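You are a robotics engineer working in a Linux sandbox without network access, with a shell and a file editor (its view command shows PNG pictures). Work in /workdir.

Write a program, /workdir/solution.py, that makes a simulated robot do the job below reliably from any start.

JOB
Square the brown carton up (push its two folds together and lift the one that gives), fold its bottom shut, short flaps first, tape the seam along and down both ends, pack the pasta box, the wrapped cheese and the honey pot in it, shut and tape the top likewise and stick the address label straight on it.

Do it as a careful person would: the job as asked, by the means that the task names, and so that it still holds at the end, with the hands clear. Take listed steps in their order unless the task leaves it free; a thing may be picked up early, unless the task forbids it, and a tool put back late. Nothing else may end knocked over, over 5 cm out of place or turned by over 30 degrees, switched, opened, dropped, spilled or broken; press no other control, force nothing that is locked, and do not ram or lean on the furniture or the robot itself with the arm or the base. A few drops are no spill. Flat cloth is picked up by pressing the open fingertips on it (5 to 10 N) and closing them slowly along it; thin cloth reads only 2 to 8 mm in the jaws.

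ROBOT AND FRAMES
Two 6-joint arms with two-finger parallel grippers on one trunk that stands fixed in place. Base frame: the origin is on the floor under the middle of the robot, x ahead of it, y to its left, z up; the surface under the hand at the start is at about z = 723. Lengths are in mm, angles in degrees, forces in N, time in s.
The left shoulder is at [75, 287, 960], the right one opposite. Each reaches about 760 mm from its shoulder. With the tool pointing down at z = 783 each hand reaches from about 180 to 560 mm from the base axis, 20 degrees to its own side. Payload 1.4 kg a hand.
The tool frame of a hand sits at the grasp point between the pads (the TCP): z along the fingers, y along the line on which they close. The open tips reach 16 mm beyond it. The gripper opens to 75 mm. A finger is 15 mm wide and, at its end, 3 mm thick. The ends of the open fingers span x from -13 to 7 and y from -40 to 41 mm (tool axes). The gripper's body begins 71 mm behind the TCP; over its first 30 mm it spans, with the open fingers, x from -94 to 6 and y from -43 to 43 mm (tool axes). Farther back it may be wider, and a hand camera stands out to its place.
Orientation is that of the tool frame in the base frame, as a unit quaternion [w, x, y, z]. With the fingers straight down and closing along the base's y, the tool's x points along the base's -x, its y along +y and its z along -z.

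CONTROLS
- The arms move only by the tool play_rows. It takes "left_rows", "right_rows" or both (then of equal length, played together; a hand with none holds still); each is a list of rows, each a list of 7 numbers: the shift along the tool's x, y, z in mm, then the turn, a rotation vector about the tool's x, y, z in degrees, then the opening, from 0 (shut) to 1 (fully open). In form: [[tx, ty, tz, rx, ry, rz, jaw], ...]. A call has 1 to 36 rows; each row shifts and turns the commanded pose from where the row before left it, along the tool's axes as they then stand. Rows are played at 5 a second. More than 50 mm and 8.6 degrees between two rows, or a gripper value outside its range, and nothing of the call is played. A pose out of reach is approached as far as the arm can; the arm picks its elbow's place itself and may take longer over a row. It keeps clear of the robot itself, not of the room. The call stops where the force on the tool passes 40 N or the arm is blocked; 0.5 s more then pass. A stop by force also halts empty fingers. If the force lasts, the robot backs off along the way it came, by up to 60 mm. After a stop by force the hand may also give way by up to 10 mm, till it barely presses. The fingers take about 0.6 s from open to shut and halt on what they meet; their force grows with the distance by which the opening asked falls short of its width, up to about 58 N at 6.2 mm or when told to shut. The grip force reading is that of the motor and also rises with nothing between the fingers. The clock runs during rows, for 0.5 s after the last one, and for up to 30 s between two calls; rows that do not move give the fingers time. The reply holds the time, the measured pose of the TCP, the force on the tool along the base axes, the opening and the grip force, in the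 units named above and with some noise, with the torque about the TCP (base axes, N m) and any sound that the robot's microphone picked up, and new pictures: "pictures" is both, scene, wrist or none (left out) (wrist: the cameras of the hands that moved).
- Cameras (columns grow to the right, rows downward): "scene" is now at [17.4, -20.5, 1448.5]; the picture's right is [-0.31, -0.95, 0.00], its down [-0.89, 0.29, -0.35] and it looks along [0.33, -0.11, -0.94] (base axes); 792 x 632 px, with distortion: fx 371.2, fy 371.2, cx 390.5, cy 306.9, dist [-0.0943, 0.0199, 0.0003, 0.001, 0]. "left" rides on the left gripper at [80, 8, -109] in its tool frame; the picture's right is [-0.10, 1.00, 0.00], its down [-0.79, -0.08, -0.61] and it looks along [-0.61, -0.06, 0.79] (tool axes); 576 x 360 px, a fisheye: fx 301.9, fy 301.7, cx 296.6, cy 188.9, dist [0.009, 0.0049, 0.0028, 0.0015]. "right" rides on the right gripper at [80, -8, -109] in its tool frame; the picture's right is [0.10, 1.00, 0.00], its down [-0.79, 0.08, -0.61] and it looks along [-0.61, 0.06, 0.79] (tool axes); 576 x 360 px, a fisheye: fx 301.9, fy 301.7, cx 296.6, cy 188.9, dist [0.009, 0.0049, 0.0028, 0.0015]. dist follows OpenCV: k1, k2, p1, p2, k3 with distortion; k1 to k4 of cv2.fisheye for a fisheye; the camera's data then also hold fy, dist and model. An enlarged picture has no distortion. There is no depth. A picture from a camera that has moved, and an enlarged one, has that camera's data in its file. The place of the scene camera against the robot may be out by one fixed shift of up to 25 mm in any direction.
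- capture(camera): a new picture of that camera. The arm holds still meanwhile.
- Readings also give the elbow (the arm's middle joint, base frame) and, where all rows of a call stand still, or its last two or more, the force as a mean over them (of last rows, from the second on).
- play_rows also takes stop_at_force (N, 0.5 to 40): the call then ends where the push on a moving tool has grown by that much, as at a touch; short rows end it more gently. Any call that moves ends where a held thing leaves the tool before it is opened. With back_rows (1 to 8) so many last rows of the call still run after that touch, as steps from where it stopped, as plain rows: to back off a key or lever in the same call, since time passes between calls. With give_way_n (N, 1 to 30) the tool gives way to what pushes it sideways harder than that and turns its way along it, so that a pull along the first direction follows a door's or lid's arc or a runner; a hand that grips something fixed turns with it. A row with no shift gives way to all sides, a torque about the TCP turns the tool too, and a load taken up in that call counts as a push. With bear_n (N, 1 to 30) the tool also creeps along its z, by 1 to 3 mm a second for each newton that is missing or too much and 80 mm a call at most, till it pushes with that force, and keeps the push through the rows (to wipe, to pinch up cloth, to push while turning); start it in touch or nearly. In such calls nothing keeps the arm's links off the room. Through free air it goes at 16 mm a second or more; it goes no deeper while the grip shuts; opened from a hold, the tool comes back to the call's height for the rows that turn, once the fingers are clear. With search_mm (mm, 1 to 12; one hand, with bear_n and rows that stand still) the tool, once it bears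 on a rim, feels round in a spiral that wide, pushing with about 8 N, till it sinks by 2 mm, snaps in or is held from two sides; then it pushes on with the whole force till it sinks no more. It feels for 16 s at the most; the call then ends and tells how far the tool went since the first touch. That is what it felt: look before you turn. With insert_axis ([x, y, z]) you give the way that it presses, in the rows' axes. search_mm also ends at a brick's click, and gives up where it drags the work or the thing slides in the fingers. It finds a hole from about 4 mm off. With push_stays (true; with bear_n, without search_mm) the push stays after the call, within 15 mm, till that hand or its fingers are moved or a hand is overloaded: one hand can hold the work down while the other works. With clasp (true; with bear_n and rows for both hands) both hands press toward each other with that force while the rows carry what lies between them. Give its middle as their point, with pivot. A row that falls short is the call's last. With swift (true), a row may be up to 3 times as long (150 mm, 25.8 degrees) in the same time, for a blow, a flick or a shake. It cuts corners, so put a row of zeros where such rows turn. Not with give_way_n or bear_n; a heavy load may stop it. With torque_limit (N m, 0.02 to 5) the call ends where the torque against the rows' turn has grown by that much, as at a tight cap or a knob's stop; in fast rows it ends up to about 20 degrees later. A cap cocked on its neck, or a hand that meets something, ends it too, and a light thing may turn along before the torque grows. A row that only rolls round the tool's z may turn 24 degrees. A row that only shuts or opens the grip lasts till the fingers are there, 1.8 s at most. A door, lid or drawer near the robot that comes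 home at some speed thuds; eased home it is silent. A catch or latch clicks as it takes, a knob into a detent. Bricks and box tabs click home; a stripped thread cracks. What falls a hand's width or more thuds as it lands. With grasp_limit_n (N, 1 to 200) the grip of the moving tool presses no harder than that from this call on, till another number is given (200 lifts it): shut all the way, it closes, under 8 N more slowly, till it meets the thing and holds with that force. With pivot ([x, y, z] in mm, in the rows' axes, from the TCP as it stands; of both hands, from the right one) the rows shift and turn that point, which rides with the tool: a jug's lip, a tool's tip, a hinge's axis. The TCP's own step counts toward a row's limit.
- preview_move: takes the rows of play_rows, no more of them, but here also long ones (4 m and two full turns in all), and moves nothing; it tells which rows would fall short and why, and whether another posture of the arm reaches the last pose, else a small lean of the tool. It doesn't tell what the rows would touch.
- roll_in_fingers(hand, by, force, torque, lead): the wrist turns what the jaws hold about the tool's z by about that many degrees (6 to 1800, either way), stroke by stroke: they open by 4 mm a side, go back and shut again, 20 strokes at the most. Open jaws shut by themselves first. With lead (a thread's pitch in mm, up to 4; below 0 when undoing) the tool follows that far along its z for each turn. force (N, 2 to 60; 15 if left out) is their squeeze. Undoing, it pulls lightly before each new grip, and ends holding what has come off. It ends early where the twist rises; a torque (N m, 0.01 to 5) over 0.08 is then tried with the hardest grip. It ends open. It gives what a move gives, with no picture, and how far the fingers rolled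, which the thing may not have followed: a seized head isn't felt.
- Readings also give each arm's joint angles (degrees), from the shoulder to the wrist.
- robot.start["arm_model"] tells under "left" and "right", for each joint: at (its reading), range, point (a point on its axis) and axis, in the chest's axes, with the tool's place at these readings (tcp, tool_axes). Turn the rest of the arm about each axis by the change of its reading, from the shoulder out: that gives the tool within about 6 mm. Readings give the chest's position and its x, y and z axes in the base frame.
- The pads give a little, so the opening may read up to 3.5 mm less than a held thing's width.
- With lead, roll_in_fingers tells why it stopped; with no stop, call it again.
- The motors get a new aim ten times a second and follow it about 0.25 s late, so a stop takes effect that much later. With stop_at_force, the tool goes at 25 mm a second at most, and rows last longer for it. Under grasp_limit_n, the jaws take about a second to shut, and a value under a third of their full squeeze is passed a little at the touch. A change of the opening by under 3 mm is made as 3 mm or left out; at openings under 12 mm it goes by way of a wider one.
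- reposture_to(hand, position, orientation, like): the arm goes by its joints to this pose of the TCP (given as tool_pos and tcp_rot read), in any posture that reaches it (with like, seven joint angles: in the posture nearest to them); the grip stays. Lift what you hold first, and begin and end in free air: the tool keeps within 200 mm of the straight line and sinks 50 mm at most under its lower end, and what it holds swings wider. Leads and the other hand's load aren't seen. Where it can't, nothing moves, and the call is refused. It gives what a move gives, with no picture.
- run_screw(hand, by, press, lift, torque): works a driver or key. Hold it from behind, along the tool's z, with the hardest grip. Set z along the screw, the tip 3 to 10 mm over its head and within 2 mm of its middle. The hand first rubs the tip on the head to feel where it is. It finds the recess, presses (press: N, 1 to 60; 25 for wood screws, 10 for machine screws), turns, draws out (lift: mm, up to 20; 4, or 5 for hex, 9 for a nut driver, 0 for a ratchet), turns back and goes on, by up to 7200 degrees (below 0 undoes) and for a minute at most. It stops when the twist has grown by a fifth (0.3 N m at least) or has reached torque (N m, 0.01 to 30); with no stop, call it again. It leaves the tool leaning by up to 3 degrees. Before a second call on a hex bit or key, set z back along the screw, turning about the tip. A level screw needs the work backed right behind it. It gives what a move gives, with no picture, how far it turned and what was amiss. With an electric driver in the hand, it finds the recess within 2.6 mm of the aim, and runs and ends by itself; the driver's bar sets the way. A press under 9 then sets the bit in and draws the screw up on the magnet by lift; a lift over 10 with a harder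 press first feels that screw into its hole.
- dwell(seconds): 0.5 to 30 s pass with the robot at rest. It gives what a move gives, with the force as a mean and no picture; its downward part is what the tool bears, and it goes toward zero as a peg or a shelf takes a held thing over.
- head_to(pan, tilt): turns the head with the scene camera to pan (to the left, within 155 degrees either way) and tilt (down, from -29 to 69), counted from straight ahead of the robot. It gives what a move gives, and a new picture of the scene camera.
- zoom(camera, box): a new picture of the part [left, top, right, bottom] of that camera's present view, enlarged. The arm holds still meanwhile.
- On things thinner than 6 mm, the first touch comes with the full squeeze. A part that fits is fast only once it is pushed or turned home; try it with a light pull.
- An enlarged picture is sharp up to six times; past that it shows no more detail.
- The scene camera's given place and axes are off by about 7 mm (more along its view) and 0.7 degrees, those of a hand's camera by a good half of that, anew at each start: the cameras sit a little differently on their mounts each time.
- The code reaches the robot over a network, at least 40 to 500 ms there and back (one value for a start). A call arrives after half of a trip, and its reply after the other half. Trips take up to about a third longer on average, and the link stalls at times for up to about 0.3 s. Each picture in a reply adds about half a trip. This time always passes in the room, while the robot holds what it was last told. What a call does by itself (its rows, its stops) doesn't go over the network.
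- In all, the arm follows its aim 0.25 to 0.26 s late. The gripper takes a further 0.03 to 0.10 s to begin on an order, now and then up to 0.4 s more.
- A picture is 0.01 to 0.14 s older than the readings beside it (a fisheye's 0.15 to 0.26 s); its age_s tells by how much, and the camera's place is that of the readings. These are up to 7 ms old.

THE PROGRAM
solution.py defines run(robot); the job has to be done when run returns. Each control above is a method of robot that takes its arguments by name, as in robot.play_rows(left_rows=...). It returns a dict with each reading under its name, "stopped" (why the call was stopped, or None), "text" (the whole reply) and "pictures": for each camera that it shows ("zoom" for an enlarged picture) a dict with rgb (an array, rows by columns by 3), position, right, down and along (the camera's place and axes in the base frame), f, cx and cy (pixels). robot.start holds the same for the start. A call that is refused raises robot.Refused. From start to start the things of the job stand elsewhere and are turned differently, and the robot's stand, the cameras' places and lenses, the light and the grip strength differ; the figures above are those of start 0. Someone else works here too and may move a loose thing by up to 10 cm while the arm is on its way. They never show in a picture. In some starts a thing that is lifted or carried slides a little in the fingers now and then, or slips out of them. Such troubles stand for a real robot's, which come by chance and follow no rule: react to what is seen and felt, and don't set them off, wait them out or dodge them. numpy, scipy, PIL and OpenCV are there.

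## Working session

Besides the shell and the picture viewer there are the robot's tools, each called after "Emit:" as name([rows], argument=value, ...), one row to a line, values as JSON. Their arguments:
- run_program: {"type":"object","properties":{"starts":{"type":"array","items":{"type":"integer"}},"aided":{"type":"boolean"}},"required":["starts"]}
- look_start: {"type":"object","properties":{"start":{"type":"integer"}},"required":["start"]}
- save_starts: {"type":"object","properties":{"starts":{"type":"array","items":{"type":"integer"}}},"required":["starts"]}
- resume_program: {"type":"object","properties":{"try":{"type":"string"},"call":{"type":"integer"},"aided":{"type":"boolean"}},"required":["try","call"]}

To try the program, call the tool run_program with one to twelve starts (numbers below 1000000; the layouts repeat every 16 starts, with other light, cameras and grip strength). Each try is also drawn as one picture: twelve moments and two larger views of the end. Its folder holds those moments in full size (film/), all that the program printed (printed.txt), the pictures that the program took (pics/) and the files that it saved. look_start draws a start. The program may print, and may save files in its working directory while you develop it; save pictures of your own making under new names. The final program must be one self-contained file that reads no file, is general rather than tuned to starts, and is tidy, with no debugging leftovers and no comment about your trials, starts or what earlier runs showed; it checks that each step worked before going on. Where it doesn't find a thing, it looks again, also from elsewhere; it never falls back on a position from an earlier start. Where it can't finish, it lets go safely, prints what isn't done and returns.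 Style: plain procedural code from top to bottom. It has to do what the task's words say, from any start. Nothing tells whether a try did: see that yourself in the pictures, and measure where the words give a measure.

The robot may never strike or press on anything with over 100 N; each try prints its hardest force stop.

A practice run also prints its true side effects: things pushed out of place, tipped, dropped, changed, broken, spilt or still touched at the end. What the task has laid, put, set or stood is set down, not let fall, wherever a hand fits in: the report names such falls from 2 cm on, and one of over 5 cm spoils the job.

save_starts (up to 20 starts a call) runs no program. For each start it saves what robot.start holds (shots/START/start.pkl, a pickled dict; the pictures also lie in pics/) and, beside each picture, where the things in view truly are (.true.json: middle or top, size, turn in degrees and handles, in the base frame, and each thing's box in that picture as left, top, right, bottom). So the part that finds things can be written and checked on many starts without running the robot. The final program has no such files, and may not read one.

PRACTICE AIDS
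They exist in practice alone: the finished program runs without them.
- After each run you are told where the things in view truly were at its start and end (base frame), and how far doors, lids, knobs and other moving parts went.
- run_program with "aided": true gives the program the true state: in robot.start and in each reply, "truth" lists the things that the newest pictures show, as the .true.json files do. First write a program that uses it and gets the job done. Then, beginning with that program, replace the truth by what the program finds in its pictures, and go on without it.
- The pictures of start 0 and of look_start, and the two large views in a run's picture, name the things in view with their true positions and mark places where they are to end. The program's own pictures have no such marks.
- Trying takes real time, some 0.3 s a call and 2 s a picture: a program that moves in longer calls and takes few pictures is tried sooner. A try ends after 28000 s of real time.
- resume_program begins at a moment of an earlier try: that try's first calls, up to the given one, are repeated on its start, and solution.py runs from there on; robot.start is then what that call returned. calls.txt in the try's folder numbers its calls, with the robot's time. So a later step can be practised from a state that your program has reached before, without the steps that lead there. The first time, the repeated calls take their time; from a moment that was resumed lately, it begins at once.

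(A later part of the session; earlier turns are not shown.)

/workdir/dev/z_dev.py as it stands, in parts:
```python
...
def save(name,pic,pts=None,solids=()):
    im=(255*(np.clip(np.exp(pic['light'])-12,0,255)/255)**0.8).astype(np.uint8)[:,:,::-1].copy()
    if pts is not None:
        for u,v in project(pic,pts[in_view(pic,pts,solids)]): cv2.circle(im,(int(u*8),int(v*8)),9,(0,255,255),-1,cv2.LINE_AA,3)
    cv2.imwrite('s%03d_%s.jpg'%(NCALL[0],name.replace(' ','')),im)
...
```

```bash
cd /workdir && cat src/i_*.py src/j_*.py src/k_*.py
```

```text
# ---------------------------------------------------------------- folding flaps

def flap_way(carton, side, angle, radius, axes, newtons=0, along=0, sense=1):
    """The shut fingers on an upper flap that stands at an angle, at a radius from its crease.

    With a sense of 1 they push it shut, from outside; with -1 they push it open.
    """
    _, inward, direction, _ = wall(carton, side)
    out, face = Z * cos(angle) + inward * sin(angle), sense * (inward * cos(angle) - Z * sin(angle))
    corner = TIP + vec(8, 3, 0) * np.tanh(4 * face @ axes)
    return way(hinge(carton, side) + direction * along + out * radius - face * BOARD / 2, axes, 0, corner, face * newtons)


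def note_flap(side, angle):
    upper = WORLD["carton"]["upper"].copy()
    upper[side] = angle
    WORLD["carton"] = {**WORLD["carton"], "upper": upper}


def reach_flaps(sides, finger):
    """Brings each hand behind its flap; tells whether the carton is still there. finger(hand, side, angle) gives the way points."""
    starts = {hand: finger(hand, side, min(WORLD["carton"]["upper"][side] - 22, 20)) for hand, side in sides.items()}
    for hand, start in starts.items():
        travel(hand, shifted(start, 45 * Z + 20 * SIDE[hand] * Y, axes=turn(-12 * SIDE[hand] * X) @ start["axes"]), rest=0)
    if has_moved(WORLD["carton"]):
        return False
    move({hand: [start] for hand, start in starts.items()}, rest=0.6)
    settle(*sides, within=2.5)
    return True


def fold_flaps(sides, finger, last):
    first = min(WORLD["carton"]["upper"][side] for side in sides.values()) - 20
    move({hand: [finger(hand, side, angle) for angle in np.arange(last, first, -8)[::-1]] for hand, side in sides.items()}, mm=12, rest=0.4)
    for side in sides.values():
        note_flap(side, last)
    #D tell('fold', sides, last, off('left'), off('right'))


def leave_flaps(sides, finger, last):
    back = {hand: [shifted(finger(hand, side, angle), push=0 * Z) for angle in np.linspace(last, 40, 7)] for hand, side in sides.items()}
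    move({hand: points + [shifted(points[-1], 45 * Z + 25 * SIDE[hand] * Y)] for hand, points in back.items()}, mm=15)


def crease(sides, finger, last, seconds):
    """Folds flaps, one for each hand, and holds them till their creases have set."""
    if reach_flaps(sides, finger):
        fold_flaps(sides, finger, last)
        wait(seconds)
        leave_flaps(sides, finger, last)


def fold_short_flaps():
    """Folds the short flaps far in, so that they spring back no farther than level."""
    def finger(hand, side, angle):
        axes = pointing(hand, 12, np.interp(angle, (10, 80, 115, 155), (5, 30, 30, 15)), -90, yaw_of(WORLD["carton"]) - 90)
        radius = np.interp(angle, (-20, 25, 60, 120, 150), (62, 56, 60, 58, 54))
        return flap_way(WORLD["carton"], side, angle, radius, axes, np.interp(angle, (-10, 40), (0, 4)))

    for _ in range(3):
        crease({"left": FAR, "right": NEAR}, finger, 160, 22)
        carton = look_at_carton({**WORLD["carton"], "upper": vec(90, 90, 0, 0)}, flaps=(35, 35, 5, 5))
        if carton["upper"][:2].min() > 82:
            return
    raise Trouble("the short flaps do not stay down")


def long_finger(hand, side, angle):
    axes = pointing(hand, 16 - 6 * SIDE[hand], np.interp(angle, (10, 75), (35, 45)), -20, yaw_of(WORLD["carton"]))
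    return flap_way(WORLD["carton"], side, angle, np.interp(angle, (-20, 60), (66, 62)), axes, np.interp(angle, (0, 60), (0, 4)))


def fold_long_flaps():
    for _ in range(3):
        crease({"left": LEFT, "right": RIGHT}, long_finger, 90, 18)
        carton = look_at_carton({**WORLD["carton"], "upper": vec(92, 92, 52, 52)}, flaps=(3, 3, 22, 22))
        if carton["upper"][2:].min() > 42:
            return
    raise Trouble("the long flaps do not fold")


def taping_place():
    """Where the carton's middle has to be when the taping begins."""
    x, y, _ = WORLD["mat"]
    return vec(np.clip(x - 80, 406, 430), np.clip(y + 42, -30, 30), 0)


def fold_bottom():
    fold_short_flaps()
    for _ in range(3):
        swing_round(taping_place(), TAPING_YAW)
        if norm((WORLD["carton"]["middle"] - taping_place())[:2]) < 22 and abs(yaw_of(WORLD["carton"]) - TAPING_YAW) < 8:
            return fold_long_flaps()
    raise Trouble("the carton does not turn")
# ---------------------------------------------------------------- taping

GUN_BALLS = np.array([(x, 0, 29, 19) for x in (-48, -16, 16, 48)] + [(80, -5, 29, 25), (200, -18, 29, 32), (226, -26, 29, 28)]
                     + [(*ROLL + 30 * vec(cos(a), sin(a), 0), 31) for a in range(0, 360, 60)], float)
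WALL_REACH = LENGTH / 2 + BOARD / 2 + ROLLER_RADIUS


HANDLE_EDGES = lines([((-62, y, 20), (-62, y, 41)) for y in (-9.5, 9.5)] + [((-58, y, 45), (25, y, 45)) for y in (-9.5, 9.5)], 2.5)


def hold_gun(place, axes):
    """Notes the pose that the tape gun has in the right hand."""
    ARM["right"]["load"] = {"weight": 4.5, "middle": place + axes @ vec(95, 12, 29), "balls": carried(GUN_BALLS, place, axes), "pose": (place, axes)}


def handle_seat(spread):
    """How far the gun's handle is shifted and tilted from where it was grasped, as the hand's own camera sees it."""
    picture, (place, axes), (origin, own) = hand_picture("right"), pose_of("right"), WORLD["grasp"]["pose"]

    def model(values):
        tilted = turn(Y * values[3])
        return place + (values[:3] + (origin + HANDLE_EDGES[0] @ own.T) @ tilted.T) @ axes.T, HANDLE_EDGES[1] @ (axes @ tilted @ own).T, []

    result = fit(picture, model, WORLD["grasp"]["seat"], spread)
    #D save('inhand', picture, model(result['values'])[0]); print('  inhand', result['values'], '%.2f' % result['share'], result['count'], read_gap('right'), true_grasp())
    return result["values"] if result["share"] > 0.45 else WORLD["grasp"]["seat"]


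def check_gun():
    """Allows for what the gun has slid in the fingers."""
    if read_gap("right") < 12:
        raise Trouble("the tape gun has slipped out of the fingers")
    slid, (origin, own) = handle_seat(vec(5, 0.2, 5, 4)) - WORLD["grasp"]["seat"], WORLD["grasp"]["pose"]
    if norm(slid) > 3:
        hold_gun(slid[:3] + turn(Y * slid[3]) @ origin, turn(Y * slid[3]) @ own)


def over_gun(point, up):
    """A way point above the gun's place; close to the robot it lies a little ahead, too."""
    return shifted(point, up * Z + X * np.clip(340 - WORLD["gun's place"]["place"][0], 0, 25))


def handle_way(gun, pitch):
    return way(gun["place"] + gun["axes"] @ vec(40, 0, 26), pointing("right", pitch, yaw=gun["yaw"]), 55, TCP)


def take_gun():
    for _ in range(4):
        gun = find_thing("tape gun")
        pitch, _ = choose(range(40, 14, -5), lambda pitch: ease("right", [handle_way(gun, pitch)]), 3)
        #D print('  gun pitch', pitch)
        travel("right", shifted(handle_way(gun, pitch), 65 * Z), rest=1.2)
        gun = confirmed("right", "tape gun")
        if not gun:
            continue
        grasp = handle_way(gun, pitch)
        move({"right": [shifted(grasp, 40 * Z), grasp]}, mm=12, rest=0.6)
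        settle("right", within=1.5)
        move({"right": [aim("right", jaw=0)]}, grasp_limit_n=200, rest=0.8)
        if abs(read_gap("right") - 22) < 5:
            place, axes = pose_of("right")
            hold_gun(axes.T @ (gun["place"] - place), axes.T @ gun["axes"])
            WORLD["gun's place"] = WORLD["things"].pop("tape gun")
            WORLD["grasp"] = {"pose": ARM["right"]["load"]["pose"], "seat": np.zeros(4)}
            WORLD["grasp"]["seat"] = handle_seat(vec(4, 2, 4, 1))
            move({"right": [aim("right", 10 * Z), over_gun(aim("right"), 130)]}, mm=10, rest=1.2)
            return check_gun()
        move({"right": [aim("right", jaw=60)]}, rest=0.6)
        move({"right": [aim("right", 90 * Z)]})
    raise Trouble("the tape gun is not caught")


def put_gun_back():
    gun, (origin, own) = WORLD["gun's place"], ARM["right"]["load"]["pose"]
    lying = way(gun["place"], gun["axes"] @ own.T, 0, origin)
    travel("right", over_gun(lying, 110))
    move({"right": [shifted(lying, 16 * Z)]}, mm=12, rest=0.6)
    settle("right", within=2)
    move({"right": [lying]}, mm=4)
    ARM["right"]["load"], WORLD["things"]["tape gun"] = None, gun
    move({"right": [aim("right")]}, rest=0.4)
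    #D print('  gun down', off('right'), force('right'))
    move({"right": [aim("right", jaw=55)]}, rest=0.6)
    move({"right": [aim("right", 50 * Z), over_gun(aim("right"), 110)]}, mm=15)


def on_top(carton, along, aside=0, up=0):
    return carton["middle"] + carton["axes"] @ vec(along, aside, HEIGHT / 2 + BOARD / 2 + up)


def roller_way(carton, along, up, lean, ahead=0, down=0):
    """The gun with its roller in the plane of the seam, leaning from upright, and pressing ahead and down."""
    seam, across, _ = carton["axes"].T
    gun = np.column_stack([seam * sin(lean) - Z * cos(lean), seam * cos(lean) + Z * sin(lean), -across])
    origin, own = ARM["right"]["load"]["pose"]
    return way(on_top(carton, along, WORLD["steer"], up), gun @ own.T, 0, origin + own @ ROLLER, seam * ahead - Z * down)


def over_edge(carton, end, leans):
    """The roller's way from an end wall round the edge to the top; end is 1 for the far wall and -1 for the near one."""
    return [roller_way(carton, end * (WALL_REACH - ROLLER_RADIUS * (1 - cos(a))), ROLLER_RADIUS * sin(a), lean, -end * 9 * cos(a), 7 * sin(a))
            for a, lean in zip((0, 30, 60, 90), np.linspace(*leans, 4))]


def roll_to(carton, along, lean, **others):
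    """Rolls the gun along the top, and steers against what it has strayed from the seam."""
    move({"right": [roller_way(carton, along, ROLLER_RADIUS, lean, 0, 7)], **others}, mm=5, deg=3)
    stray = (where("right", aim("right")["at"]) - carton["middle"]) @ carton["axes"][:, 1]
    WORLD["steer"] = np.clip(WORLD["steer"] - 0.6 * stray, -20, 20)
    #D tell('roll', along, 'stray', stray, off('right'), heard('rip'))


def heard(sound):
    return sum(sound in one for one in LINK["heard"])


def hold_flaps(carton):
    """Presses both long flaps down with the open left fingers, near the carton's near end."""
    def pressing(along, pitch):
        return way(on_top(carton, along), pointing("left", pitch, yaw=yaw_of(carton)), JAW_SPAN, vec(7, 0, 16), -18 * Z)

    hold = pressing(*choose([(along, pitch) for along in (-95, -80, -65) for pitch in (30, 22, 15)], lambda c: ease("left", [pressing(*c)]), 5)[0])
    travel("left", shifted(hold, 72 * Z, push=0 * Z))
    settle("left", within=2)
    move({"left": [shifted(hold, 8 * Z, push=-8 * Z), hold]}, mm=7, rest=0.4)
    #D tell('hold', off('left'))


def start_tape(carton):
    """Presses the tape's end on the far wall, with the gun as upright as the arm reaches, and rolls up over the edge."""
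    def upright(out, up, newtons=0):
        lean = choose(range(14, 41, 2), lambda lean: ease("right", [roller_way(carton, WALL_REACH + out, up, lean, -newtons)]), 1)[0]
        return roller_way(carton, WALL_REACH + out, up, lean, -newtons), lean

    WORLD["steer"], hold = 0, aim("left")
    travel("right", upright(14, 30)[0])
    check_gun()
    move({"right": [upright(14, 0)[0], upright(11, -24)[0]]}, mm=8, deg=3, rest=0.6)
    settle("right", within=2)
    before = heard("rip")
    for newtons in (9, 12, 15):
        braced = {**hold, "push": hold["push"] + 0.7 * newtons * carton["axes"][:, 0]}
        move({"left": [braced] * 2, "right": [upright(0, up, newtons)[0] for up in (-24, -12)]}, mm=4, deg=3, rest=0.4)
        #D tell('wall', newtons, upright(0, -12)[1], off('right'), heard('rip'))
        if heard("rip") > before:
            lean = upright(0, ROLLER_RADIUS)[1]
            return move({"left": [hold] * 4, "right": over_edge(carton, 1, (lean, max(lean, 24)))}, mm=4, deg=3)
    raise Trouble("the tape does not take on the carton's end")


def push_under_roller(carton):
    """The left fingers push the carton ahead, to where the gun can get down its near end; the roller rides along."""
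    def pushing(pitch, depth):
        return way(on_top(carton, -LENGTH / 2 - BOARD / 2, 0, -depth), pointing("left", pitch, yaw=yaw_of(carton)), JAW_SPAN, vec(-9, 0, 16))

    seam = carton["axes"][:, 0]
    start = pushing(*choose(((40, 40), (30, 30), (22, 22), (12, 16)), lambda c: ease("left", [shifted(pushing(*c), -12 * seam)]), 3)[0])
    move({"left": [aim("left", 14 * Z, push=0 * Z), shifted(start, (on_top(carton, 0)[2] + 14 - start["place"][2]) * Z - 12 * seam), shifted(start, -12 * seam)]}, mm=12)
    distance = (510 - carton["middle"][0]) / seam[0]
    ahead, shove = moved(carton, carton["middle"] + seam * distance, np.eye(3)), 6 * seam - 2 * Z
    move({"left": [shifted(start, push=shove)]}, mm=6)
    roll_to(ahead, 40, 30, left=[shifted(start, seam * distance, push=shove)])
    ahead = moved(carton, ahead["middle"] + seam * (seam @ (where("left", start["at"]) - aim("left")["place"]) - 1), np.eye(3))
    move({"left": [aim("left", -20 * seam, push=0 * Z)]}, mm=10)
    move({"left": [aim("left", 40 * Z + 130 * carton["axes"][:, 1] - 30 * seam, jaw=0)]})
    WORLD["carton"] = ahead
    park("left")
    return track_carton(ahead)


def end_tape(carton):
    """With the left fingers holding the carton, rolls down its near end and tilts the gun till it cuts."""
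    def pressing(pitch, spin):
        return way(on_top(carton, 20, 45), pointing("left", pitch, 35, spin, yaw_of(carton)), 0, TIP, -20 * Z)

    room = room_for("left", 0)
    hold = pressing(*choose([(pitch, spin) for pitch in (25, 15, 35) for spin in (-45, -70)],
                            lambda c: room(joints_at("left", shifted(pressing(*c), 40 * Z))), 30)[0])
    travel("left", shifted(hold, 40 * Z, push=0 * Z))
    move({"left": [shifted(hold, 3 * Z, push=0 * Z), hold]}, mm=8)
    move({"right": over_edge(carton, -1, (60, 57))[::-1]}, mm=4, deg=3)
    before, cuts = heard("rip"), heard("snap")
    for newtons in (9, 12, 15):
        move({"right": [roller_way(carton, -WALL_REACH, up, 60, newtons) for up in (-18, -50)]}, mm=4)
        #D tell('wall', newtons, off('right'), heard('rip'))
        if heard("rip") > before:
            break
    for lean in (44, 38, 32, 26):
        move({"right": [roller_way(carton, -WALL_REACH, -56, lean, 10)]}, mm=4, deg=2, rest=0.4)
        #D tell('cut', lean, off('right'), heard('rip'), heard('snap'))
        if heard("snap") > cuts:
            break
    move({"right": [roller_way(carton, -WALL_REACH - 20, up, 42) for up in (-50, 0)]}, mm=10, deg=4)
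    move({"left": [aim("left", 45 * Z, push=0 * Z)]}, mm=12)
    move({"right": [roller_way(carton, -WALL_REACH - 10, 45, 32)]}, mm=15)
    return heard("rip") > before and heard("snap") > cuts


def tape_seam():
    """Lays one strip from the far end over the seam to the near end; tells whether all of it has taken."""
    take_gun()
    carton = look_at_carton(flaps=(2, 2, 8, 8))
    hold_flaps(carton)
    carton = track_carton({**carton, "upper": vec(*SHUT)})
    start_tape(carton)
    before = heard("rip")
    for along, lean in ((85, 28), (55, 28)):
        roll_to(carton, along, lean)
    carton = push_under_roller(carton)
    for along, lean in ((-10, 44), (-55, 50), (-105, 55)):
        roll_to(carton, along, lean)
    whole = end_tape(carton)
    #D print('  taped', whole, heard('rip') - before)
    park("left")
    put_gun_back()
    look_at_carton(flaps=(1, 1, 15, 15))
    return whole


def tape_bottom():
    if not tape_seam():
        raise Trouble("the tape has not taken")


def tape_top():
    tape_bottom()
# ---------------------------------------------------------------- turning the carton over

def fork_ways(grip, yaw, pitch, squeeze=0, out=0):
    """Both open hands on the carton's long walls, each with the tip of its outer finger; grip lies between these tips."""
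    ways = {}
    for hand, s in SIDE.items():
        outward, axes = s * turn(Z * yaw) @ Y, turn(Z * yaw) @ turn(-Y * pitch) @ pointing(hand, 0, 30)
        ways[hand] = way(grip + outward * ((WIDTH + BOARD) / 2 + out), axes, JAW_SPAN, vec(0, s * JAW_SPAN / 2, 16), -squeeze * outward)
    return ways


def move_forks(*steps, **options):
    move({hand: [fork_ways(*step)[hand] for step in steps] for hand in SIDE}, **options)


def stand_on_end(carton):
    """Lifts the carton by its near end, so that it swings down between the fingertips, and sets it on its far end."""
    yaw, seam = yaw_of(carton), carton["axes"][:, 0]
    grip = carton["middle"] - 95 * seam
    end = moved(carton, vec(510, np.clip(grip[1], -20, 40)), turn(Y * 90) @ turn(-Z * yaw))
    down = end["middle"] + 95 * Z
    for hand, point in fork_ways(grip - 30 * seam + 95 * Z, yaw, 45, 0, 45).items():
        travel(hand, point, rest=0)
    if has_moved(carton):
        return end
    move_forks((grip - 15 * seam + 30 * Z, yaw, 58, 0, 26), (grip, yaw, 62, 0, 22), (grip, yaw, 62, 0, 8), mm=14, rest=0.6)
    settle(*SIDE, within=2)
    move_forks((grip, yaw, 62, 14), mm=6, rest=0.4)
    #D tell('fork', off('left'), off('right'))
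    high = vec(*(grip - 10 * seam)[:2], down[2] + 52)
    move_forks((high, yaw, 38, 14), (down + 52 * Z, 0, 23, 14), mm=10, deg=3, rest=0.6)
    #D tell('air', off('left'), off('right'))
    move_forks((down, 0, 15, 14), mm=6, rest=0.4)
    #D tell('down', off('left'), off('right'))
    move_forks((down, 0, 15), (down, 0, 15, 0, 20), mm=6)
    move_forks((down + vec(-15, 0, 55), 0, 23, 0, 25), (down + vec(-80, 0, 75), 0, 25, 0, 110))
    return end


def turn_over():
    """Turns the carton from its open flaps onto its taped bottom, by way of its far end."""
    upright = carton_at(taping_place(), turn(Z * TAPING_YAW), lower=SHUT)
    for _ in range(5):
        carton = WORLD["carton"]
        if carton["axes"][2, 2] > 0.7:
            look_at_carton(stand_on_end(carton), flaps=1, or_else=[carton])
        elif tumble(carton, (NEAR, -1), taping_place(), TAPING_YAW):
            if look_at_carton(upright, or_else=[carton])["lower"][0]:
                return
        else:
            look_at_carton(flaps=1)
    raise Trouble("the carton does not turn over")
```

```bash
cd /workdir && cat src/y_*.py dev/z_dev.py dev/mk.py
```

```text
# ---------------------------------------------------------------- the job

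STEPS = (("measuring the arms", calibrate), ("finding the things", survey), ("squaring the carton up", square_up),
         ("standing it up", stand_up), ("folding its bottom shut", fold_bottom), ("taping its bottom", tape_bottom),
         ("turning it over", turn_over), ("packing it", pack), ("folding its top shut", fold_top), ("taping its top", tape_top))


def begin(robot):
    LINK.update(robot=robot, reading=robot.start)
    for hand in SIDE:
        ARM[hand].update(errors=USUAL_ERRORS, trim=np.zeros(6), load=None, aim={"jaw": JAW_SPAN, "at": TIP})
        take_over(hand)

# ================================================================ dev hooks
import pickle, time, traceback
np.set_printoptions(precision=1,suppress=True,linewidth=220)
_log=open('log.txt','w')
def _fmt(x): return '%.1f'%x if isinstance(x,(float,np.floating)) else str(x)
def print(*a): _log.write(' '.join(map(_fmt,a)).replace('np.float64','').replace('array','')+'\n'); _log.flush()
TRUTH={}; NCALL=[0]; SHOTS=[0]
_call=call
def call(name,**k):
    try: r=_call(name,**k)
    except Trouble as e: print('  REFUSED',NCALL[0],str(e)[:200]); raise
    NCALL[0]+=1
    for e in r.get('truth') or []: TRUTH[e['name'].replace('brown carton ','')]=e
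    t=[l for l in r['text'].split('\n') if not l.startswith(('clock','stops so','left_','right_','chest','head','pictures','left joints','right joints','truth','heard: rip'))]
    if name=='play_rows' and t and 'as much as was asked' not in t[0]: print('  TEXT',NCALL[0],' | '.join(t)[:160])
    return r
def T(n,k='centre'): return vec(*TRUTH[n][k])
def refresh(): call('capture',camera='scene')
def angles():
    g=lambda k:f"{TRUTH[k]['now']:.0f}" if k in TRUTH else '?'
    return 'wall '+g('left wall')+' B '+' '.join(g(f'{a} bottom flap') for a in('left','right','front','back'))+' T '+' '.join(g(f'{a} top flap') for a in('left','right','front','back'))
def true_carton():
    try:
        P=[T(f'{k} {e} flap','pivot') for k in('front','back') for e in('bottom','top')]; a=T('front bottom flap','axis')
        return '%s yaw %.0f'%(np.mean(P,0).round(),wrapped(heading(a),180))
    except KeyError: return '?'
def tell(tag,*a):
    if TRUTH: refresh()
    print(' ',tag,'#%d'%NCALL[0],*a,'|',true_carton(),angles())
def force(h): return vec(*LINK['reading'][h+'_ft_force']).round()
def off(h): return (where(h,aim(h)['at'])-aim(h)['place']).round()
def save(name,pic,pts=None,solids=()):
    im=(255*(np.clip(np.exp(pic['light'])-12,0,255)/255)**0.8).astype(np.uint8)[:,:,::-1].copy()
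    if pts is not None:
        for u,v in project(pic,pts[in_view(pic,pts,solids)]): cv2.circle(im,(int(u*8),int(v*8)),9,(0,255,255),-1,cv2.LINE_AA,3)
    cv2.imwrite('s%03d_%s.jpg'%(NCALL[0],name.replace(' ','')),im)
def shot(name,place=None,half=260):
    save(name,scene_picture(place if place is not None else WORLD['carton']['middle'] if WORLD['carton'] else WORLD['mat'],half))
def stash(name,**d):
    if 'picture' in d: d['picture']={k:v for k,v in d['picture'].items() if k not in('light','slopes')}
    pickle.dump(dict(d,truth=dict(TRUTH),call=NCALL[0]),open('d%03d_%s.pkl'%(NCALL[0],name.replace(' ','')),'wb'))
def mark(name):
    call('dwell',seconds=0.5)
    W={k:({a:b for a,b in v.items() if a not in('light','slopes')} if k=='view' else v) for k,v in WORLD.items()}
    pickle.dump(dict(ARM=ARM,WORLD=W,heard=LINK['heard'],T=TRUTH,n=NCALL[0],name=name,clock=LINK['reading']['clock']),open(f'mark_{name}.pkl','wb'))
    print('MARK',name,NCALL[0],'t',round(LINK['reading']['clock']))
def run(robot):
    begin(robot); steps=[s for s in STEPS]
    names=[s[1].__name__ for s in steps]; first=0
    if STATE:
        for h in SIDE: ARM[h].update(STATE['ARM'][h])
        WORLD.update(STATE['WORLD']); LINK['heard']=STATE['heard']; TRUTH.update(STATE['T']); NCALL[0]=STATE['n']
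        if STATE['name'] in names: first=names.index(STATE['name'])+1
    todo=[globals()[n] for n in PLAN] if PLAN else [s[1] for s in steps[first:]]
    try:
        for step in todo:
            step(); mark(step.__name__)
            if step.__name__==LAST: break
        print('END')
    except Trouble as e:
        print('FAILED',step.__name__,NCALL[0],e)
        try: tell('fail'); shot('fail')
        except Exception: pass
    except Exception: print('CRASH',traceback.format_exc()[-700:])
    if not KEEP_HEAD: call('head_to',pan=150,tilt=0)
NAMES={'tape gun':'red tape gun','label':'address label'}
def seen_thing(name,t,n=1):
    e=TRUTH.get(NAMES.get(name,name)); d='?'
    if e: d='%s %.0f'%((t['place']-vec(*(e['handles'][0] if 'gun' in name else e['centre'])))[:2].round(),wrapped(t['yaw']-e['yaw']-(90 if name=='label' else 0),180)*(name!='honey pot'))
    print('  saw',name[:7],n,t['place'][:2].round(),round(t['yaw']),'err',d,'%.2f %.2f'%(t['share'],t['colour']),t['count'])
def seen_carton(picture,guess,c,near,far,shear,flaps):
    e=carton_edges(c,bent_creases(guess)); save('carton',picture,e[0],e[2]); stash('carton',picture=picture,guess=guess,found=c,shear=shear,flaps=flaps)
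    print('  carton #%d'%NCALL[0],c['middle'].round(),'yaw %.0f sh %.0f'%(yaw_of(c),c['shear']),c['upper'].round(),'%.2f %.2f'%(near['share'],far['share']),'|',true_carton(),angles())
def true_grasp():
    if 'red tape gun' not in TRUTH: return ''
    refresh(); e=TRUTH['red tape gun']; p,R=pose_of('right'); a,b=vec(*e['handles'][0]),vec(*e['centre'])
    return 'true',R.T@(a-p),R.T@(b-a)
def in_carton(name):
    try:
        P=[T(f'{k} {e} flap','pivot') for k in('front','back') for e in('bottom','top')]; yaw=wrapped(heading(T('front bottom flap','axis')),180); e=TRUTH[name]
        return 'true',((vec(*e['centre'])-np.mean(P,0))@turn(Z*yaw)).round(),round(wrapped(e['yaw']-yaw,180)),e.get('tilt')
    except KeyError: return '?'
#!/usr/bin/env python3
"mk.py [final] [last=step] [from=try:mark] [plan=a,b] [with=file]: builds solution.py"
import sys,glob,pickle,base64,re
o=dict(a.split('=') if '=' in a else (a,1) for a in sys.argv[1:])
src=''.join(open(f).read().rstrip('\n')+'\n\n\n' for f in sorted(glob.glob('/workdir/src/[a-y]_*.py'))).rstrip('\n')+'\n'
if 'final' in o: out=re.sub(r'(?m)^ *#D .*\n','',src)
else:
    out=src.replace('#D ','')+open('/workdir/dev/z_dev.py').read()
    for w in filter(None,o.get('with','').split(',')): out+=open('/workdir/dev/%s.py'%w).read()
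    st='None'
    if 'from' in o:
        t,m=o['from'].split(':'); f=glob.glob(f'/workdir/runs/{t}/mark_{m}.pkl')[0]; raw=open(f,'rb').read(); print(f.split('/')[3],'call',pickle.loads(raw)['n'])
        st=f'pickle.loads(__import__("base64").b64decode({base64.b64encode(raw)!r}))'
    out+=f"\nSTATE={st}\nLAST={o.get('last')!r}\nPLAN={o['plan'].split(',') if 'plan' in o else None!r}\nKEEP_HEAD={'head' in o}\n"
compile(out,'solution.py','exec'); open('/workdir/solution.py','w').write(out)
```

```bash
cd /workdir && ls runs/078_start0 runs/078_start5 runs/078_start9 runs/078_start12 | head -120; cat dev/m.py; sed -n 1,200p runs/078_start5/log.txt | cut -c1-220 | sed -n 14,45p
```

```text
runs/078_start0:
calls.txt
d096_carton.pkl
d111_carton.pkl
film
film.png
log.txt
mark_calibrate.pkl
mark_square_up.pkl
mark_stand_up.pkl
mark_survey.pkl
pics
printed.txt
s096_carton.jpg
s111_carton.jpg
s119_fail.jpg
solution.py

runs/078_start12:
calls.txt
d096_carton.pkl
d112_carton.pkl
d128_carton.pkl
d141_carton.pkl
d153_carton.pkl
d165_carton.pkl
d180_carton.pkl
film
film.png
log.txt
mark_calibrate.pkl
mark_fold_bottom.pkl
mark_square_up.pkl
mark_stand_up.pkl
mark_survey.pkl
pics
printed.txt
s096_carton.jpg
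s112_carton.jpg
s128_carton.jpg
s141_carton.jpg
s153_carton.jpg
s165_carton.jpg
s170_tapegun.jpg
s174_inhand.jpg
s177_inhand.jpg
s180_carton.jpg
s188_inhand.jpg
s200_fail.jpg
solution.py

runs/078_start5:
calls.txt
d095_carton.pkl
d113_carton.pkl
d126_carton.pkl
d137_carton.pkl
d148_carton.pkl
d163_carton.pkl
d232_carton.pkl
film
film.png
log.txt
mark_calibrate.pkl
mark_fold_bottom.pkl
mark_square_up.pkl
mark_stand_up.pkl
mark_survey.pkl
pics
printed.txt
s095_carton.jpg
s113_carton.jpg
s126_carton.jpg
s137_carton.jpg
s148_carton.jpg
s153_tapegun.jpg
s157_inhand.jpg
s160_inhand.jpg
s163_carton.jpg
s172_inhand.jpg
s232_carton.jpg
s234_fail.jpg
solution.py

runs/078_start9:
calls.txt
d097_carton.pkl
film
film.png
log.txt
mark_calibrate.pkl
mark_square_up.pkl
mark_survey.pkl
pics
printed.txt
s097_carton.jpg
s107_fail.jpg
solution.py
#!/usr/bin/env python3
"m.py try pattern [cols] [width]: montage into /workdir/pics/m.png"
import sys,glob,os
from PIL import Image,ImageDraw
d=sorted(glob.glob(f'/workdir/runs/{sys.argv[1]}'))+sorted(glob.glob(f'/workdir/runs/{sys.argv[1]}*')); d=d[0]
fs=[f for p in sys.argv[2].split(',') for f in sorted(glob.glob(d+'/'+p))]
cols=int(sys.argv[3]) if len(sys.argv)>3 else 3; w=int(sys.argv[4]) if len(sys.argv)>4 else 500
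if not fs: Image.new('RGB',(20,20)).save('/workdir/pics/m.png'); print('none'); sys.exit()
ims=[Image.open(f).convert('RGB') for f in fs]; ims=[i.resize((w,int(i.height*w/i.width)),Image.LANCZOS) for i in ims]
g=float(os.environ.get('G',0.75)); ims=[i.point(lambda v:int(255*(v/255)**g)) for i in ims]
rows=[ims[i:i+cols] for i in range(0,len(ims),cols)]; H=sum(max(i.height for i in r) for r in rows)
o=Image.new('RGB',(cols*w,H)); y=0; k=0
for r in rows:
    for j,i in enumerate(r):
        o.paste(i,(j*w,y)); ImageDraw.Draw(o).text((j*w+3,y+3),os.path.basename(fs[k])[:-4],fill=(255,255,0)); k+=1
    y+=max(i.height for i in r)
o.save('/workdir/pics/m.png'); print(len(fs),o.size)
  flat [376.8 -54.8] 21.0 0.86 0.65 152
  sq #74 0.0 2 7 [-7.  4. -3.] [-8. 12. -3.] 399.9 [ 4. -4.  0.] | [372. -40. 730.] yaw -68 wall 2 B 0 -0 0 0 T 0 -0 0 0
  sq #76 0.0 2 29 [-5.  1. -2.] [-15.  19.  -4.] 387.7 [  9. -22.   2.] | [372. -41. 730.] yaw -68 wall 2 B 0 -0 0 0 T 0 -0 0 0
  sq #78 0.0 10 29 [-5.  1. -2.] [-16.  18.  -8.] 387.0 [ 12. -23.  -2.] | [371. -40. 738.] yaw -68 wall 8 B 0 -0 0 0 T 0 -0 0 0
  sq #80 0.0 27 12 [-7.  3. -3.] [-9. 12. -7.] 388.7 [ 5. -9. -2.] | [370. -34. 762.] yaw -68 wall 26 B 0 -0 0 0 T 0 -0 -0 0
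  open #82 [-7.  4. -3.] [-13.  20.  -1.] [-2. -5.  9.] | [346.  24. 808.] yaw -67 wall 86 B 0 -0 0 0 T 0 -0 0 0
  carried #84 [450.   0. 723.] [ -0. -17.   7.] [ 8. 23.  2.] [-8. -6.  3.] -9.8 234.5 | [428.  -2. 818.] yaw 83 wall 97 B 0 -0 0 0 T 0 -0 0 0
  alone #88 [ 6. 27. -1.] [-2.  0. 13.] | [428.  -2. 806.] yaw 83 wall 90 B 0 -0 0 0 T 0 -0 0 0
  leant #91 132 [-5.  2. -8.] [-1.  3. 18.] | [435.  48. 783.] yaw 83 wall 135 B 0 -0 0 0 T -0 -0 0 0
  carton #95 [428.  -9. 807.] yaw -8 sh 3 [-1.  3. -2.  0.] 0.75 0.75 | [428.  -3. 806.] yaw 83 wall 93 B -0 0 0 0 T -0 0 0 0
MARK square_up 96 t 205
  tumble ('left', (-35.0), 70, 35) 10
  still 0.73 175 [-0.1  0.2 -0. ]
  pinch #103 2.9 [ 4. -1.  5.] | [477. -10. 852.] yaw 81 wall 89 B -0 0 0 -7 T -0 0 4 0
  carried #108 2.9 [-1.  0. -1.] | [418.   6. 876.] yaw -89 wall 89 B -0 0 0 -2 T -0 0 1 0
  carton #113 [417.  -4. 854.] yaw 90 sh 2 [-1. -2.  2. -3.] 0.78 0.78 | [420.   2. 854.] yaw -89 wall 88 B 0 -0 0 0 T -0 0 2 0
MARK stand_up 114 t 252
  still 0.78 174 [ 0.2 -0.   0. ]
  fold #121 {'left': 0, 'right': 1} 160 [-2.  2. -1.] [-4. -3. -4.] | [425.   3. 854.] yaw -89 wall 88 B 158 161 -1 -1 T 0 -0 -3 0
  carton #126 [425.  -3. 854.] yaw 90 sh 2 [93. 96. -0. -4.] 0.67 0.67 | [426.   3. 854.] yaw -89 wall 88 B 99 100 -1 -1 T 0 -0 -3 5
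  swing (-10, 60) 9
  still 0.67 172 [-0.1 -0.1  0. ]
  pinch #131 2.9 [ 1.  1. -1.] | [426.   3. 856.] yaw -89 wall 88 B 99 100 -1 -4 T 0 -0 -3 5
  carton #137 [395.  15. 854.] yaw 20 sh 2 [97. 96. -1. -2.] 0.70 0.70 | [396.  22. 854.] yaw 21 wall 88 B 99 100 -1 -1 T 0 -0 -2 5
  still 0.71 179 [ 0.4 -0.   0. ]
  fold #143 {'left': 2, 'right': 3} 90 [-9.  4. -6.] [-1. -4. -3.] | [402.  14. 854.] yaw 21 wall 89 B 99 100 91 90 T 0 -0 -7 11
  carton #148 [401.  16. 854.] yaw 21 sh 3 [98. 97. 58. 52.] 0.73 0.73 | [402.  20. 854.] yaw 21 wall 88 B 99 100 54 53 T 0 -0 -2 7
MARK fold_bottom 149 t 388
  saw tape gu 1 [ 315. -360.] -4 err [-2. -6.] 0 0.88 0.94 118
  gun pitch 40
  saw tape gu 0 [ 313. -357.] -5 err [-4. -3.] -1 0.72 0.54 80
     shift [-1.9  3.3  0. ]
```

```bash
cd /workdir && python3 - <<'E'
from PIL import Image,ImageDraw
fs=['runs/078_start0/s119_fail.jpg','runs/078_start9/s107_fail.jpg','runs/078_start12/s200_fail.jpg','runs/078_start5/s234_fail.jpg']
o=Image.new('RGB',(1400,1120))
for i,f in enumerate(fs):
    im=Image.open(f).convert('RGB').resize((700,560)); im=im.point(lambda v:int(255*(v/255)**0.75)); o.paste(im,(i%2*700,i//2*560)); ImageDraw.Draw(o).text((i%2*700+3,i//2*560+3),f,fill=(255,255,0))
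o.save('pics/m.png')
E
cat runs/078_start0/printed.txt | head -c 1500; sed -n 110,120p runs/078_start0/calls.txt | cut -c1-200
```

```text
110 241.0 s play_rows
111 241.0 s zoom
112 243.8 s dwell
113 249.4 s play_rows
114 255.0 s play_rows
115 255.1 s zoom
116 257.3 s play_rows
117 261.6 s play_rows
118 261.7 s capture
119 261.8 s zoom
120 264.6 s head_to
```

View /workdir/pics/m.png

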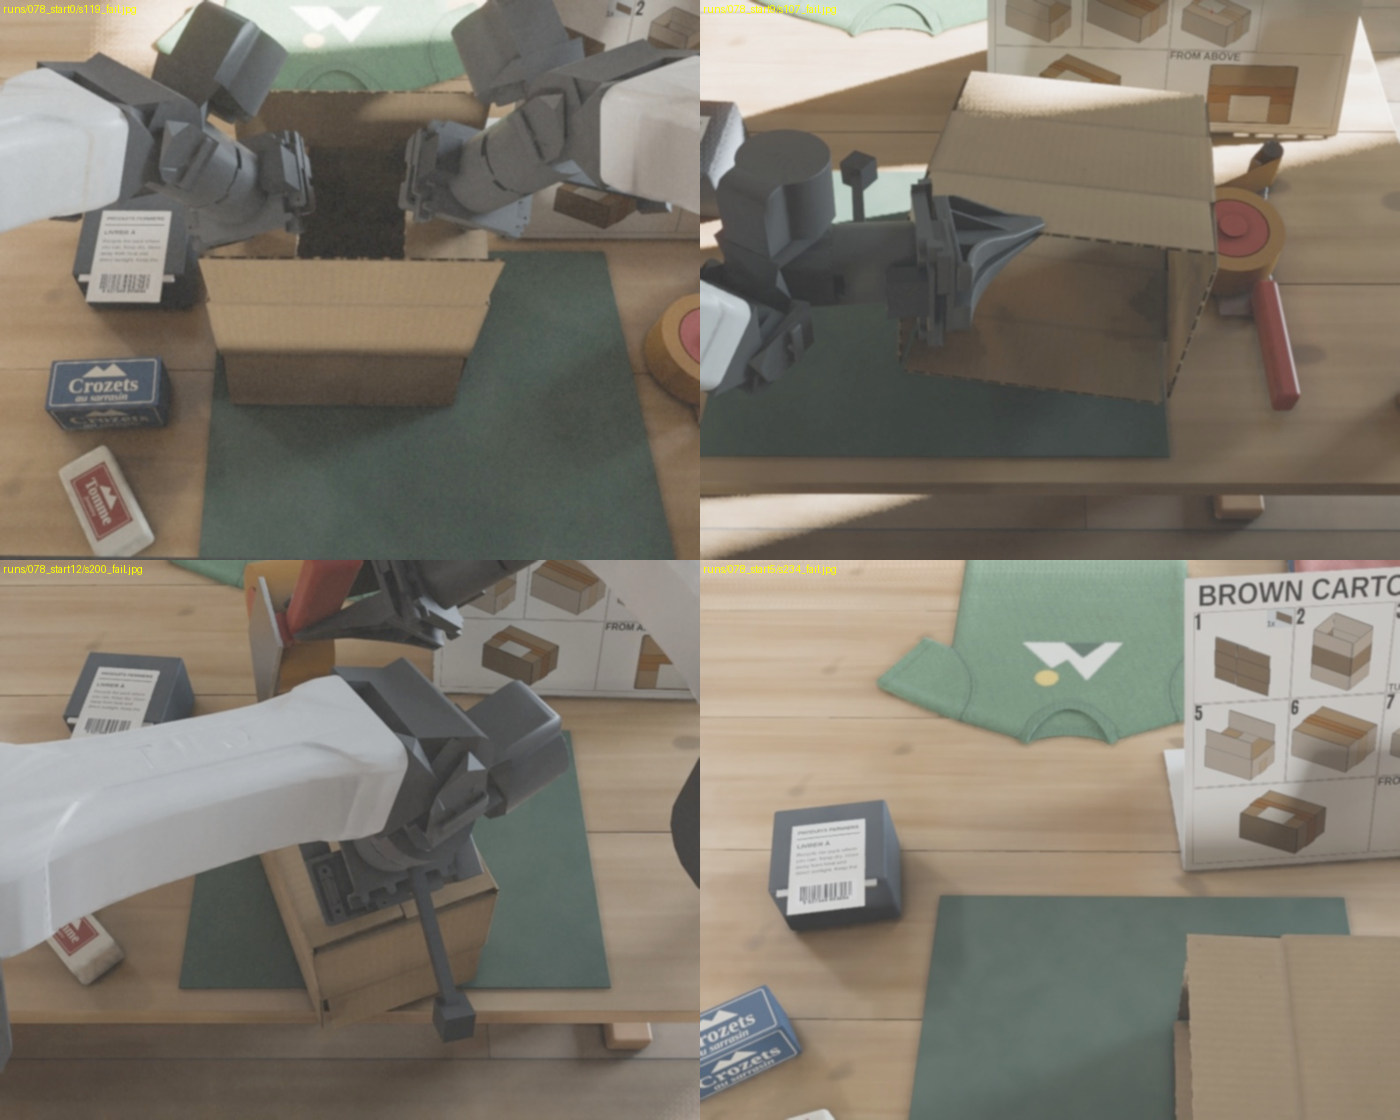

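```bash
cd /workdir && wc -l dev/gunlib.py && cat dev/gunlib.py | cut -c1-230 | head -120; grep -n "ROLLER\b\|ROLL =\|ROLL,\|ROLLER_RADIUS =" src/c_*.py | cut -c1-200; cat dev/new.py | cut -c1-200
```

```text
21 dev/gunlib.py
ROLLER=V(234.5,-34,0)
def take_gun(al=40,at=35):
    H=T('red tape gun','handles')[0]; G=rot(Z,TRUTH['red tape gun']['yaw'])
    Rg=rot(Y,-al)@DOWN; g=V(at,0,-3); p=H+G@g; R=G@Rg
    play({'right':[(p+Z*120,R,0.7),(p+Z*40,R,0.7)]}); go('right',p,mm=12); settle({'right':p})
    go('right',jaw=0); play({'right':[(),()]}); show('grip','right')
    S['gun']=(G.T@(pos('right')-H)-ROLLER,G.T@ori('right')); S['gunhome']=(pos('right'),ori('right'))
    go('right',p+Z*220,mm=15); show('up','right'); print(TRUTH['red tape gun'])
def gunpose(P,yaw,psi):
    t=rot(Z,yaw)@X; c,s=np.cos(np.radians(psi)),np.sin(np.radians(psi)); xg=-(c*Z+s*t); yg=-(c*t-s*Z); G=np.column_stack([xg,yg,np.cross(xg,yg)])
    return (np.array(P,float)+G@S['gun'][0],G@S['gun'][1],0)
def roller():
    G=ori('right')@S['gun'][1].T
    return pos('right')-G@S['gun'][0]
def true_gun(h='right'):
    snap('scene'); e=TRUTH['red tape gun']; H=np.array(e['handles'][0],float); d=unit(np.array(e['centre'])-H); G=ori(h)@S['gun'][1].T
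    a=G@unit(V(93.4,17.5,0)); G=Rot.from_rotvec(np.cross(a,d)).as_matrix()@G
    return H+G@ROLLER,G
def others():
    for k,e in TRUTH.items():
        if not any(w in k for w in('flap','wall','pasta','cheese','honey','label','inside','tape gun')): print('   NEW',e)
242:ROLL, ROLLER, ROLLER_RADIUS = vec(129, 27, 29), vec(235, -34, 29), 12.0
254:                      + circle(*ROLLER[:2], 56, ROLLER_RADIUS, 10)
"offline: loads the new sources"
import glob,json,pickle,sys,time,os
for _f in sorted(glob.glob('/workdir/src/[a-y]_*.py')): exec(compile(open(_f).read(),_f,'exec'))
np.set_printoptions(precision=1,suppress=True,linewidth=220)
def raw(f):
    c=json.load(open(f[:-4]+'.json')); c['rgb']=cv2.imread(f)[:,:,::-1].copy(); return c
def blank():
    for h in SIDE: ARM[h].update(errors=np.zeros(17),trim=np.zeros(6),load=None)
    WORLD['scene']=(np.eye(3),np.zeros(3))
def set_reading(**poses):
    r=LINK['reading']=LINK['reading'] or {}
    for h,(p,R,g) in poses.items():
        x,y,z,w=Rotation.from_matrix(R).as_quat(); r.update({h+'_tool_pos':list(p),h+'_tcp_rot':[w,x,y,z],h+'_finger_gap':g})
def parked(): set_reading(**{h:(vec(330,520*s,1010),pointing(h,10,yaw=35*s),75) for h,s in SIDE.items()})
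def rgb_of(pic): return (255*(np.clip(np.exp(pic['light'])-12,0,255)/255)**0.7).astype(np.uint8)
def overlay(pic,pts,solids=(),size=400,pad=30,mark=True):
    seen=in_view(pic,pts,solids); uv=project(pic,pts); ok=uv[seen] if seen.sum()>3 else uv; lo,hi=ok.min(0)-pad,ok.max(0)+pad; c=(lo+hi)/2; s=size/(hi-lo).max()
    im=cv2.warpAffine(rgb_of(pic),np.array([[s,0,size/2-s*c[0]],[0,s,size/2-s*c[1]]]),(size,size),flags=cv2.INTER_AREA)
    for u,v in (uv[seen]-c)*s+size/2:
        if mark: cv2.circle(im,(int(u*8),int(v*8)),8,(255,255,0),-1,cv2.LINE_AA,3)
    return im
def sheet(ims,cols=4,labels=None):
    for i,l in enumerate(labels or []): cv2.putText(ims[i],str(l),(3,13),0,0.45,(0,255,255))
    ims=list(ims)+[ims[0]*0]*(-len(ims)%cols)
    cv2.imwrite('/workdir/pics/m.png',np.vstack([np.hstack(ims[i:i+cols]) for i in range(0,len(ims),cols)])[:,:,::-1])
MATS={0:(360,-115),1:(410,-65),2:(510,35),3:(510,85),4:(410,-65),5:(410,-15),6:(410,-15),7:(410,-15),8:(510,35),9:(510,85),10:(460,-15),11:(410,85),12:(510,-15),13:(460,-15),14:(410,-15),15:(410,35)}
def layout(st): return pickle.load(open(f'/workdir/runs/06{4+st//8}_start{st}/D.pkl','rb'))['truth']
def true_flat(TR):
    g=lambda k:vec(*TR[k]['pivot']); yaw=heading(g('back top flap')+g('back bottom flap')-g('left top flap')-g('left bottom flap'))+90; v=turn(Z*yaw)@Y
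    C=((g('back top flap')+g('back bottom flap'))/2+vec(*TR['back wall']['centre']))/2+v*80; D=((g('left top flap')+g('left bottom flap'))/2+vec(*TR['left wall']['centre']))/2-v*120
    return vec(*((C+D)/2)[:2],MAT_Z),yaw
blank()
NAMES={'pasta box':'pasta box','wrapped cheese':'wrapped cheese','honey pot':'honey pot','tape gun':'red tape gun','label':'address label'}
def true_things(TR):
    o={}
    for n,t in NAMES.items():
        e=TR[t]; P=vec(*(e['handles'][0] if 'gun' in n else e['centre'])[:2],720); yaw=e['yaw']+(90 if n=='label' else 0); A=turn(Z*yaw)
        o[n]=dict(place=P,axes=A,yaw=yaw,solids=placed(n,P,A)[2],share=0.8,colour=0.8,count=99)
    return o
```

```bash
cd /workdir && sed -n 225,297p src/c_seeing.py | cut -c1-210; cat dev/n9.py | cut -c1-220; cat dev/mock.py | cut -c1-220
```

```text
            "inside": np.array(inside, float), "outside": np.array(outside, float)}


def ring(a, b, z, x=0, y=0):
    """Twelve points round a rectangle."""
    return [(x + a * i, y + b * j, z) for i in (-1, -0.33, 0.33, 1) for j in (-1, -0.33, 0.33, 1) if max(abs(i), abs(j)) == 1]


def flat_carton_edges():
    edges = [((-50, -202, 10), (50, -202, 10)), ((-50, 202, 5), (50, 202, 5))]
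    for s in (-1, 1):
        edges += [((s * 133.3, -197, 13), (s * 133.3, 37, 13)), ((s * 129.3, 44, 12), (s * 129.3, 198, 7.5)),
                  ((s * 53, -198, 13), (s * 130, -198, 13)), ((s * 50, 199, 7), (s * 126, 199, 7)),
                  ((s * 55, 37, 13), (s * 130, 37, 13)), ((s * 52, 43, 12), (s * 126, 43, 12))]
    return edges


ROLL, ROLLER, ROLLER_RADIUS = vec(129, 27, 29), vec(235, -34, 29), 12.0
SHAPES = {
    "mat": shape(rectangle(175, 225, 0), [], (-4, 4, 0), ring(165, 215, 0), ring(185, 235, 0), 10),
    "flat carton": shape(flat_carton_edges(), [block((-137, -208, -2), (137, 208, 5))], (4, -4, 0),
                         ring(120, 190, 12), ring(145, 215, 0), 10),
    "pasta box": shape(cuboid(55, 26, 60), [block((-55, -26, 0), (55, 26, 60))], (-1.3, 0, 1.3),
                       ring(44, 17, 60), ring(85, 65, 30), 6),
    "wrapped cheese": shape(rectangle(33, 18, 40) + rectangle(48.5, 23.5, 38.5), [block((-47, -22, 0), (47, 22, 38))],
                            (1.7, -1.7, 0), ring(24, 13, 40), ring(42, 21.5, 40), 6),
    "honey pot": shape(circle(0, 0, 63, 25) + circle(0, 0, 53, 25) + circle(0, 0, 2, 25), post(0, 0, 0, 63, 25),
                       (1, 1, -2), ring(13, 13, 63)[::2] + ring(13, 13, 25)[::2], ring(55, 55, 30), 6),
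    "tape gun": shape(circle(*ROLL[:2], 56, 37.5) + circle(*ROLL[:2], 56, 54) + circle(*ROLL[:2], 59, 14.5, 10)
                      + circle(*ROLLER[:2], 56, ROLLER_RADIUS, 10)
                      + [((-58, y, z), (60, y, z)) for y, z in ((-10, 43), (9.3, 15))],
                      [block((-61, -9, 16), (65, 9, 42)), block((200, -44, 3), (246, -5, 54))] + post(*ROLL[:2], 0, 55, 54),
                      (2.5, -2.5, 0), ring(19, 19, 55, *ROLL[:2])[::2] + ring(50, 4, 44)[::2],
                      ring(50, 50, 55, *ROLL[:2])[::2] + ring(70, 45, 29)[::2]),
    "label": shape(rectangle(57, 38, 75) + rectangle(59, 60, 74, 26)[:3],
                   [block((-33, -60, 0), (85, 60, 73)), block((-57, -38, 72), (-30, 38, 74))], (0.4, 0.4, 0.4), ring(36, 34, 75, 17), ring(45, 50, 75, 27), 7),
}


def placed(name, place, axes):
    """The edge points, tangents and solids of a thing at a pose."""
    points, tangents = SHAPES[name]["edges"]
    solids = [(place + axes @ middle, axes @ own, half) for middle, own, half in SHAPES[name]["solids"]]
    return place + points @ axes.T, tangents @ axes.T, solids


def painted(name, place, axes):
    return SHAPES[name]["colour"], *(place + SHAPES[name][part] @ axes.T for part in ("inside", "outside"))


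def likeness(thing):
    return thing["share"] * min(1, thing["count"] / 30) + 0.5 * thing["colour"]


def locate(picture, name, middle, reach, yaws, step=5, floor=TABLE_Z, behind=()):
    """Looks for a thing that stands near the middle; gives its place, its turn and how well it fits."""
    def pose(x, y, yaw):
        return vec(x, y, floor), turn(Z * yaw)

    def model(*values):
        points, tangents, solids = placed(name, *pose(*values))
        return points, tangents, solids + list(behind)

    found = []
    for spot in search(picture, lambda *v: placed(name, *pose(*v)), middle, reach, yaws, step, lambda *v: painted(name, *pose(*v))):
        result = fit(picture, lambda v: model(*v), spot, vec(step, step, 4 if len(yaws) > 1 else 0.5), 40)
        place, axes = pose(*result["values"])
        found.append({"place": place, "axes": axes, "yaw": result["values"][2], "solids": placed(name, place, axes)[2],
                      "share": result["share"], "count": result["count"],
                      "colour": float(colour_contrast(picture, *painted(name, place, axes)))})
    return max(found, key=likeness)


exec(open('/workdir/dev/mock.py').read())
def track_carton(g): WORLD['carton']=g; return g
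def confirmed(h,n): WORLD['busy']=n; return WORLD['things'][n]
def handle_seat(s): return np.zeros(4)
def check_gun(): pass
_g=read_gap
def read_gap(h): return 22 if h=='right' and sys._getframe(1).f_code.co_name=='take_gun' else _g(h)
N=[0]
def heard(s): N[0]+=1; return N[0]
def prep(): WORLD['carton']=dict(carton_at(taping_place(),turn(Z*20),(92,92,52,52),SHUT if 'top' in sys.argv else (0,0,0,0)),share=.6)
for st in [int(a) for a in sys.argv[1:] if a.isdigit()] or (0,1,3,5,6,9,11,12,14): dry(st,prep,[tape_seam]+([] if 'top' in sys.argv else [turn_over]))
"dry run: no physics; reports the least ease / room of each step"
exec(open('/workdir/dev/new.py').read())
if 'v' in sys.argv:
    _choose=choose
    def choose(c,w,enough=7):
        r=_choose(c,w,enough); print('    ',sys._getframe(1).f_code.co_name,str(r[0]).replace('np.float64',''),round(r[1])); return r
WORST={}; STEP=['']
def ideal(h,w):
    set_reading(**{h:(*chain(h,joints_at(h,w))[:2],max(w['jaw'],3))})
def note(k,v,info):
    if v<WORST.get((STEP[0],k),(99,))[0]: WORST[STEP[0],k]=(v,info)
def play(paths,rest=0,**o):
    who=sys._getframe(2).f_code.co_name if sys._getframe(1).f_code.co_name=='move' else sys._getframe(1).f_code.co_name
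    n=len(next(iter(paths.values())))
    for k in list(range(0,n,2))+[n-1]:
        for h,p in paths.items(): ideal(h,p[k]); ARM[h]['aim']=p[k]
        B={h:body_balls(h,read_joints(h),read_gap(h)) for h in SIDE}
        note('arms',gap_to_balls(*B.values()),who)
        for h,p in paths.items():
            note('spare',spare(h,led_joints(h,p[k])),who+h[0]+(' %s %s'%(p[k]['place'].round(),led_joints(h,p[k]).round()) if 'd' in sys.argv else '')); S=surroundings(but=WORLD.get('busy')); g=gap_to_solids(B[h],S); not
def call(name,**k): return {'text':'','stopped':None}
def has_moved(c): return False
def look_at_carton(guess=None,**k):
    WORLD['carton']=dict(guess or WORLD['carton'],share=.6); park(); c=WORLD['carton']; P=carton_edges(c,[])[0]
    note('box',gap_to_solids(np.column_stack([P,0*P[:,0]]),surroundings()),''); return c
def find_thing(name): park(); return WORLD['things'][name]
def setup(st):
    TR=layout(st); C,yaw=true_flat(TR); WORLD.update(mat=vec(*MATS[st],723),things=true_things(TR),carton=None,flat=dict(place=C,yaw=yaw,axes=turn(Z*yaw))); WORLD.pop('busy',0)
    for h in SIDE:
        ARM[h].update(errors=USUAL_ERRORS,load=None,aim=way(vec(330,520*SIDE[h],1000),pointing(h,10,yaw=35*SIDE[h]),75)); ideal(h,ARM[h]['aim'])
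def dry(st,prep,steps):
    setup(st); WORST.clear(); prep(); o=[]
    for s in steps:
        STEP[0]=s.__name__
        try: s()
        except Trouble as e: o.append('FAIL %s %s'%(s.__name__,e)); break
    lim={'spare':4,'room':8,'arms':12,'box':5}
    print(st,*o,*['%s:%s %.0f %s;'%(k[0][:9],k[1],v,i) for k,(v,i) in WORST.items() if v<lim[k[1]]])
```

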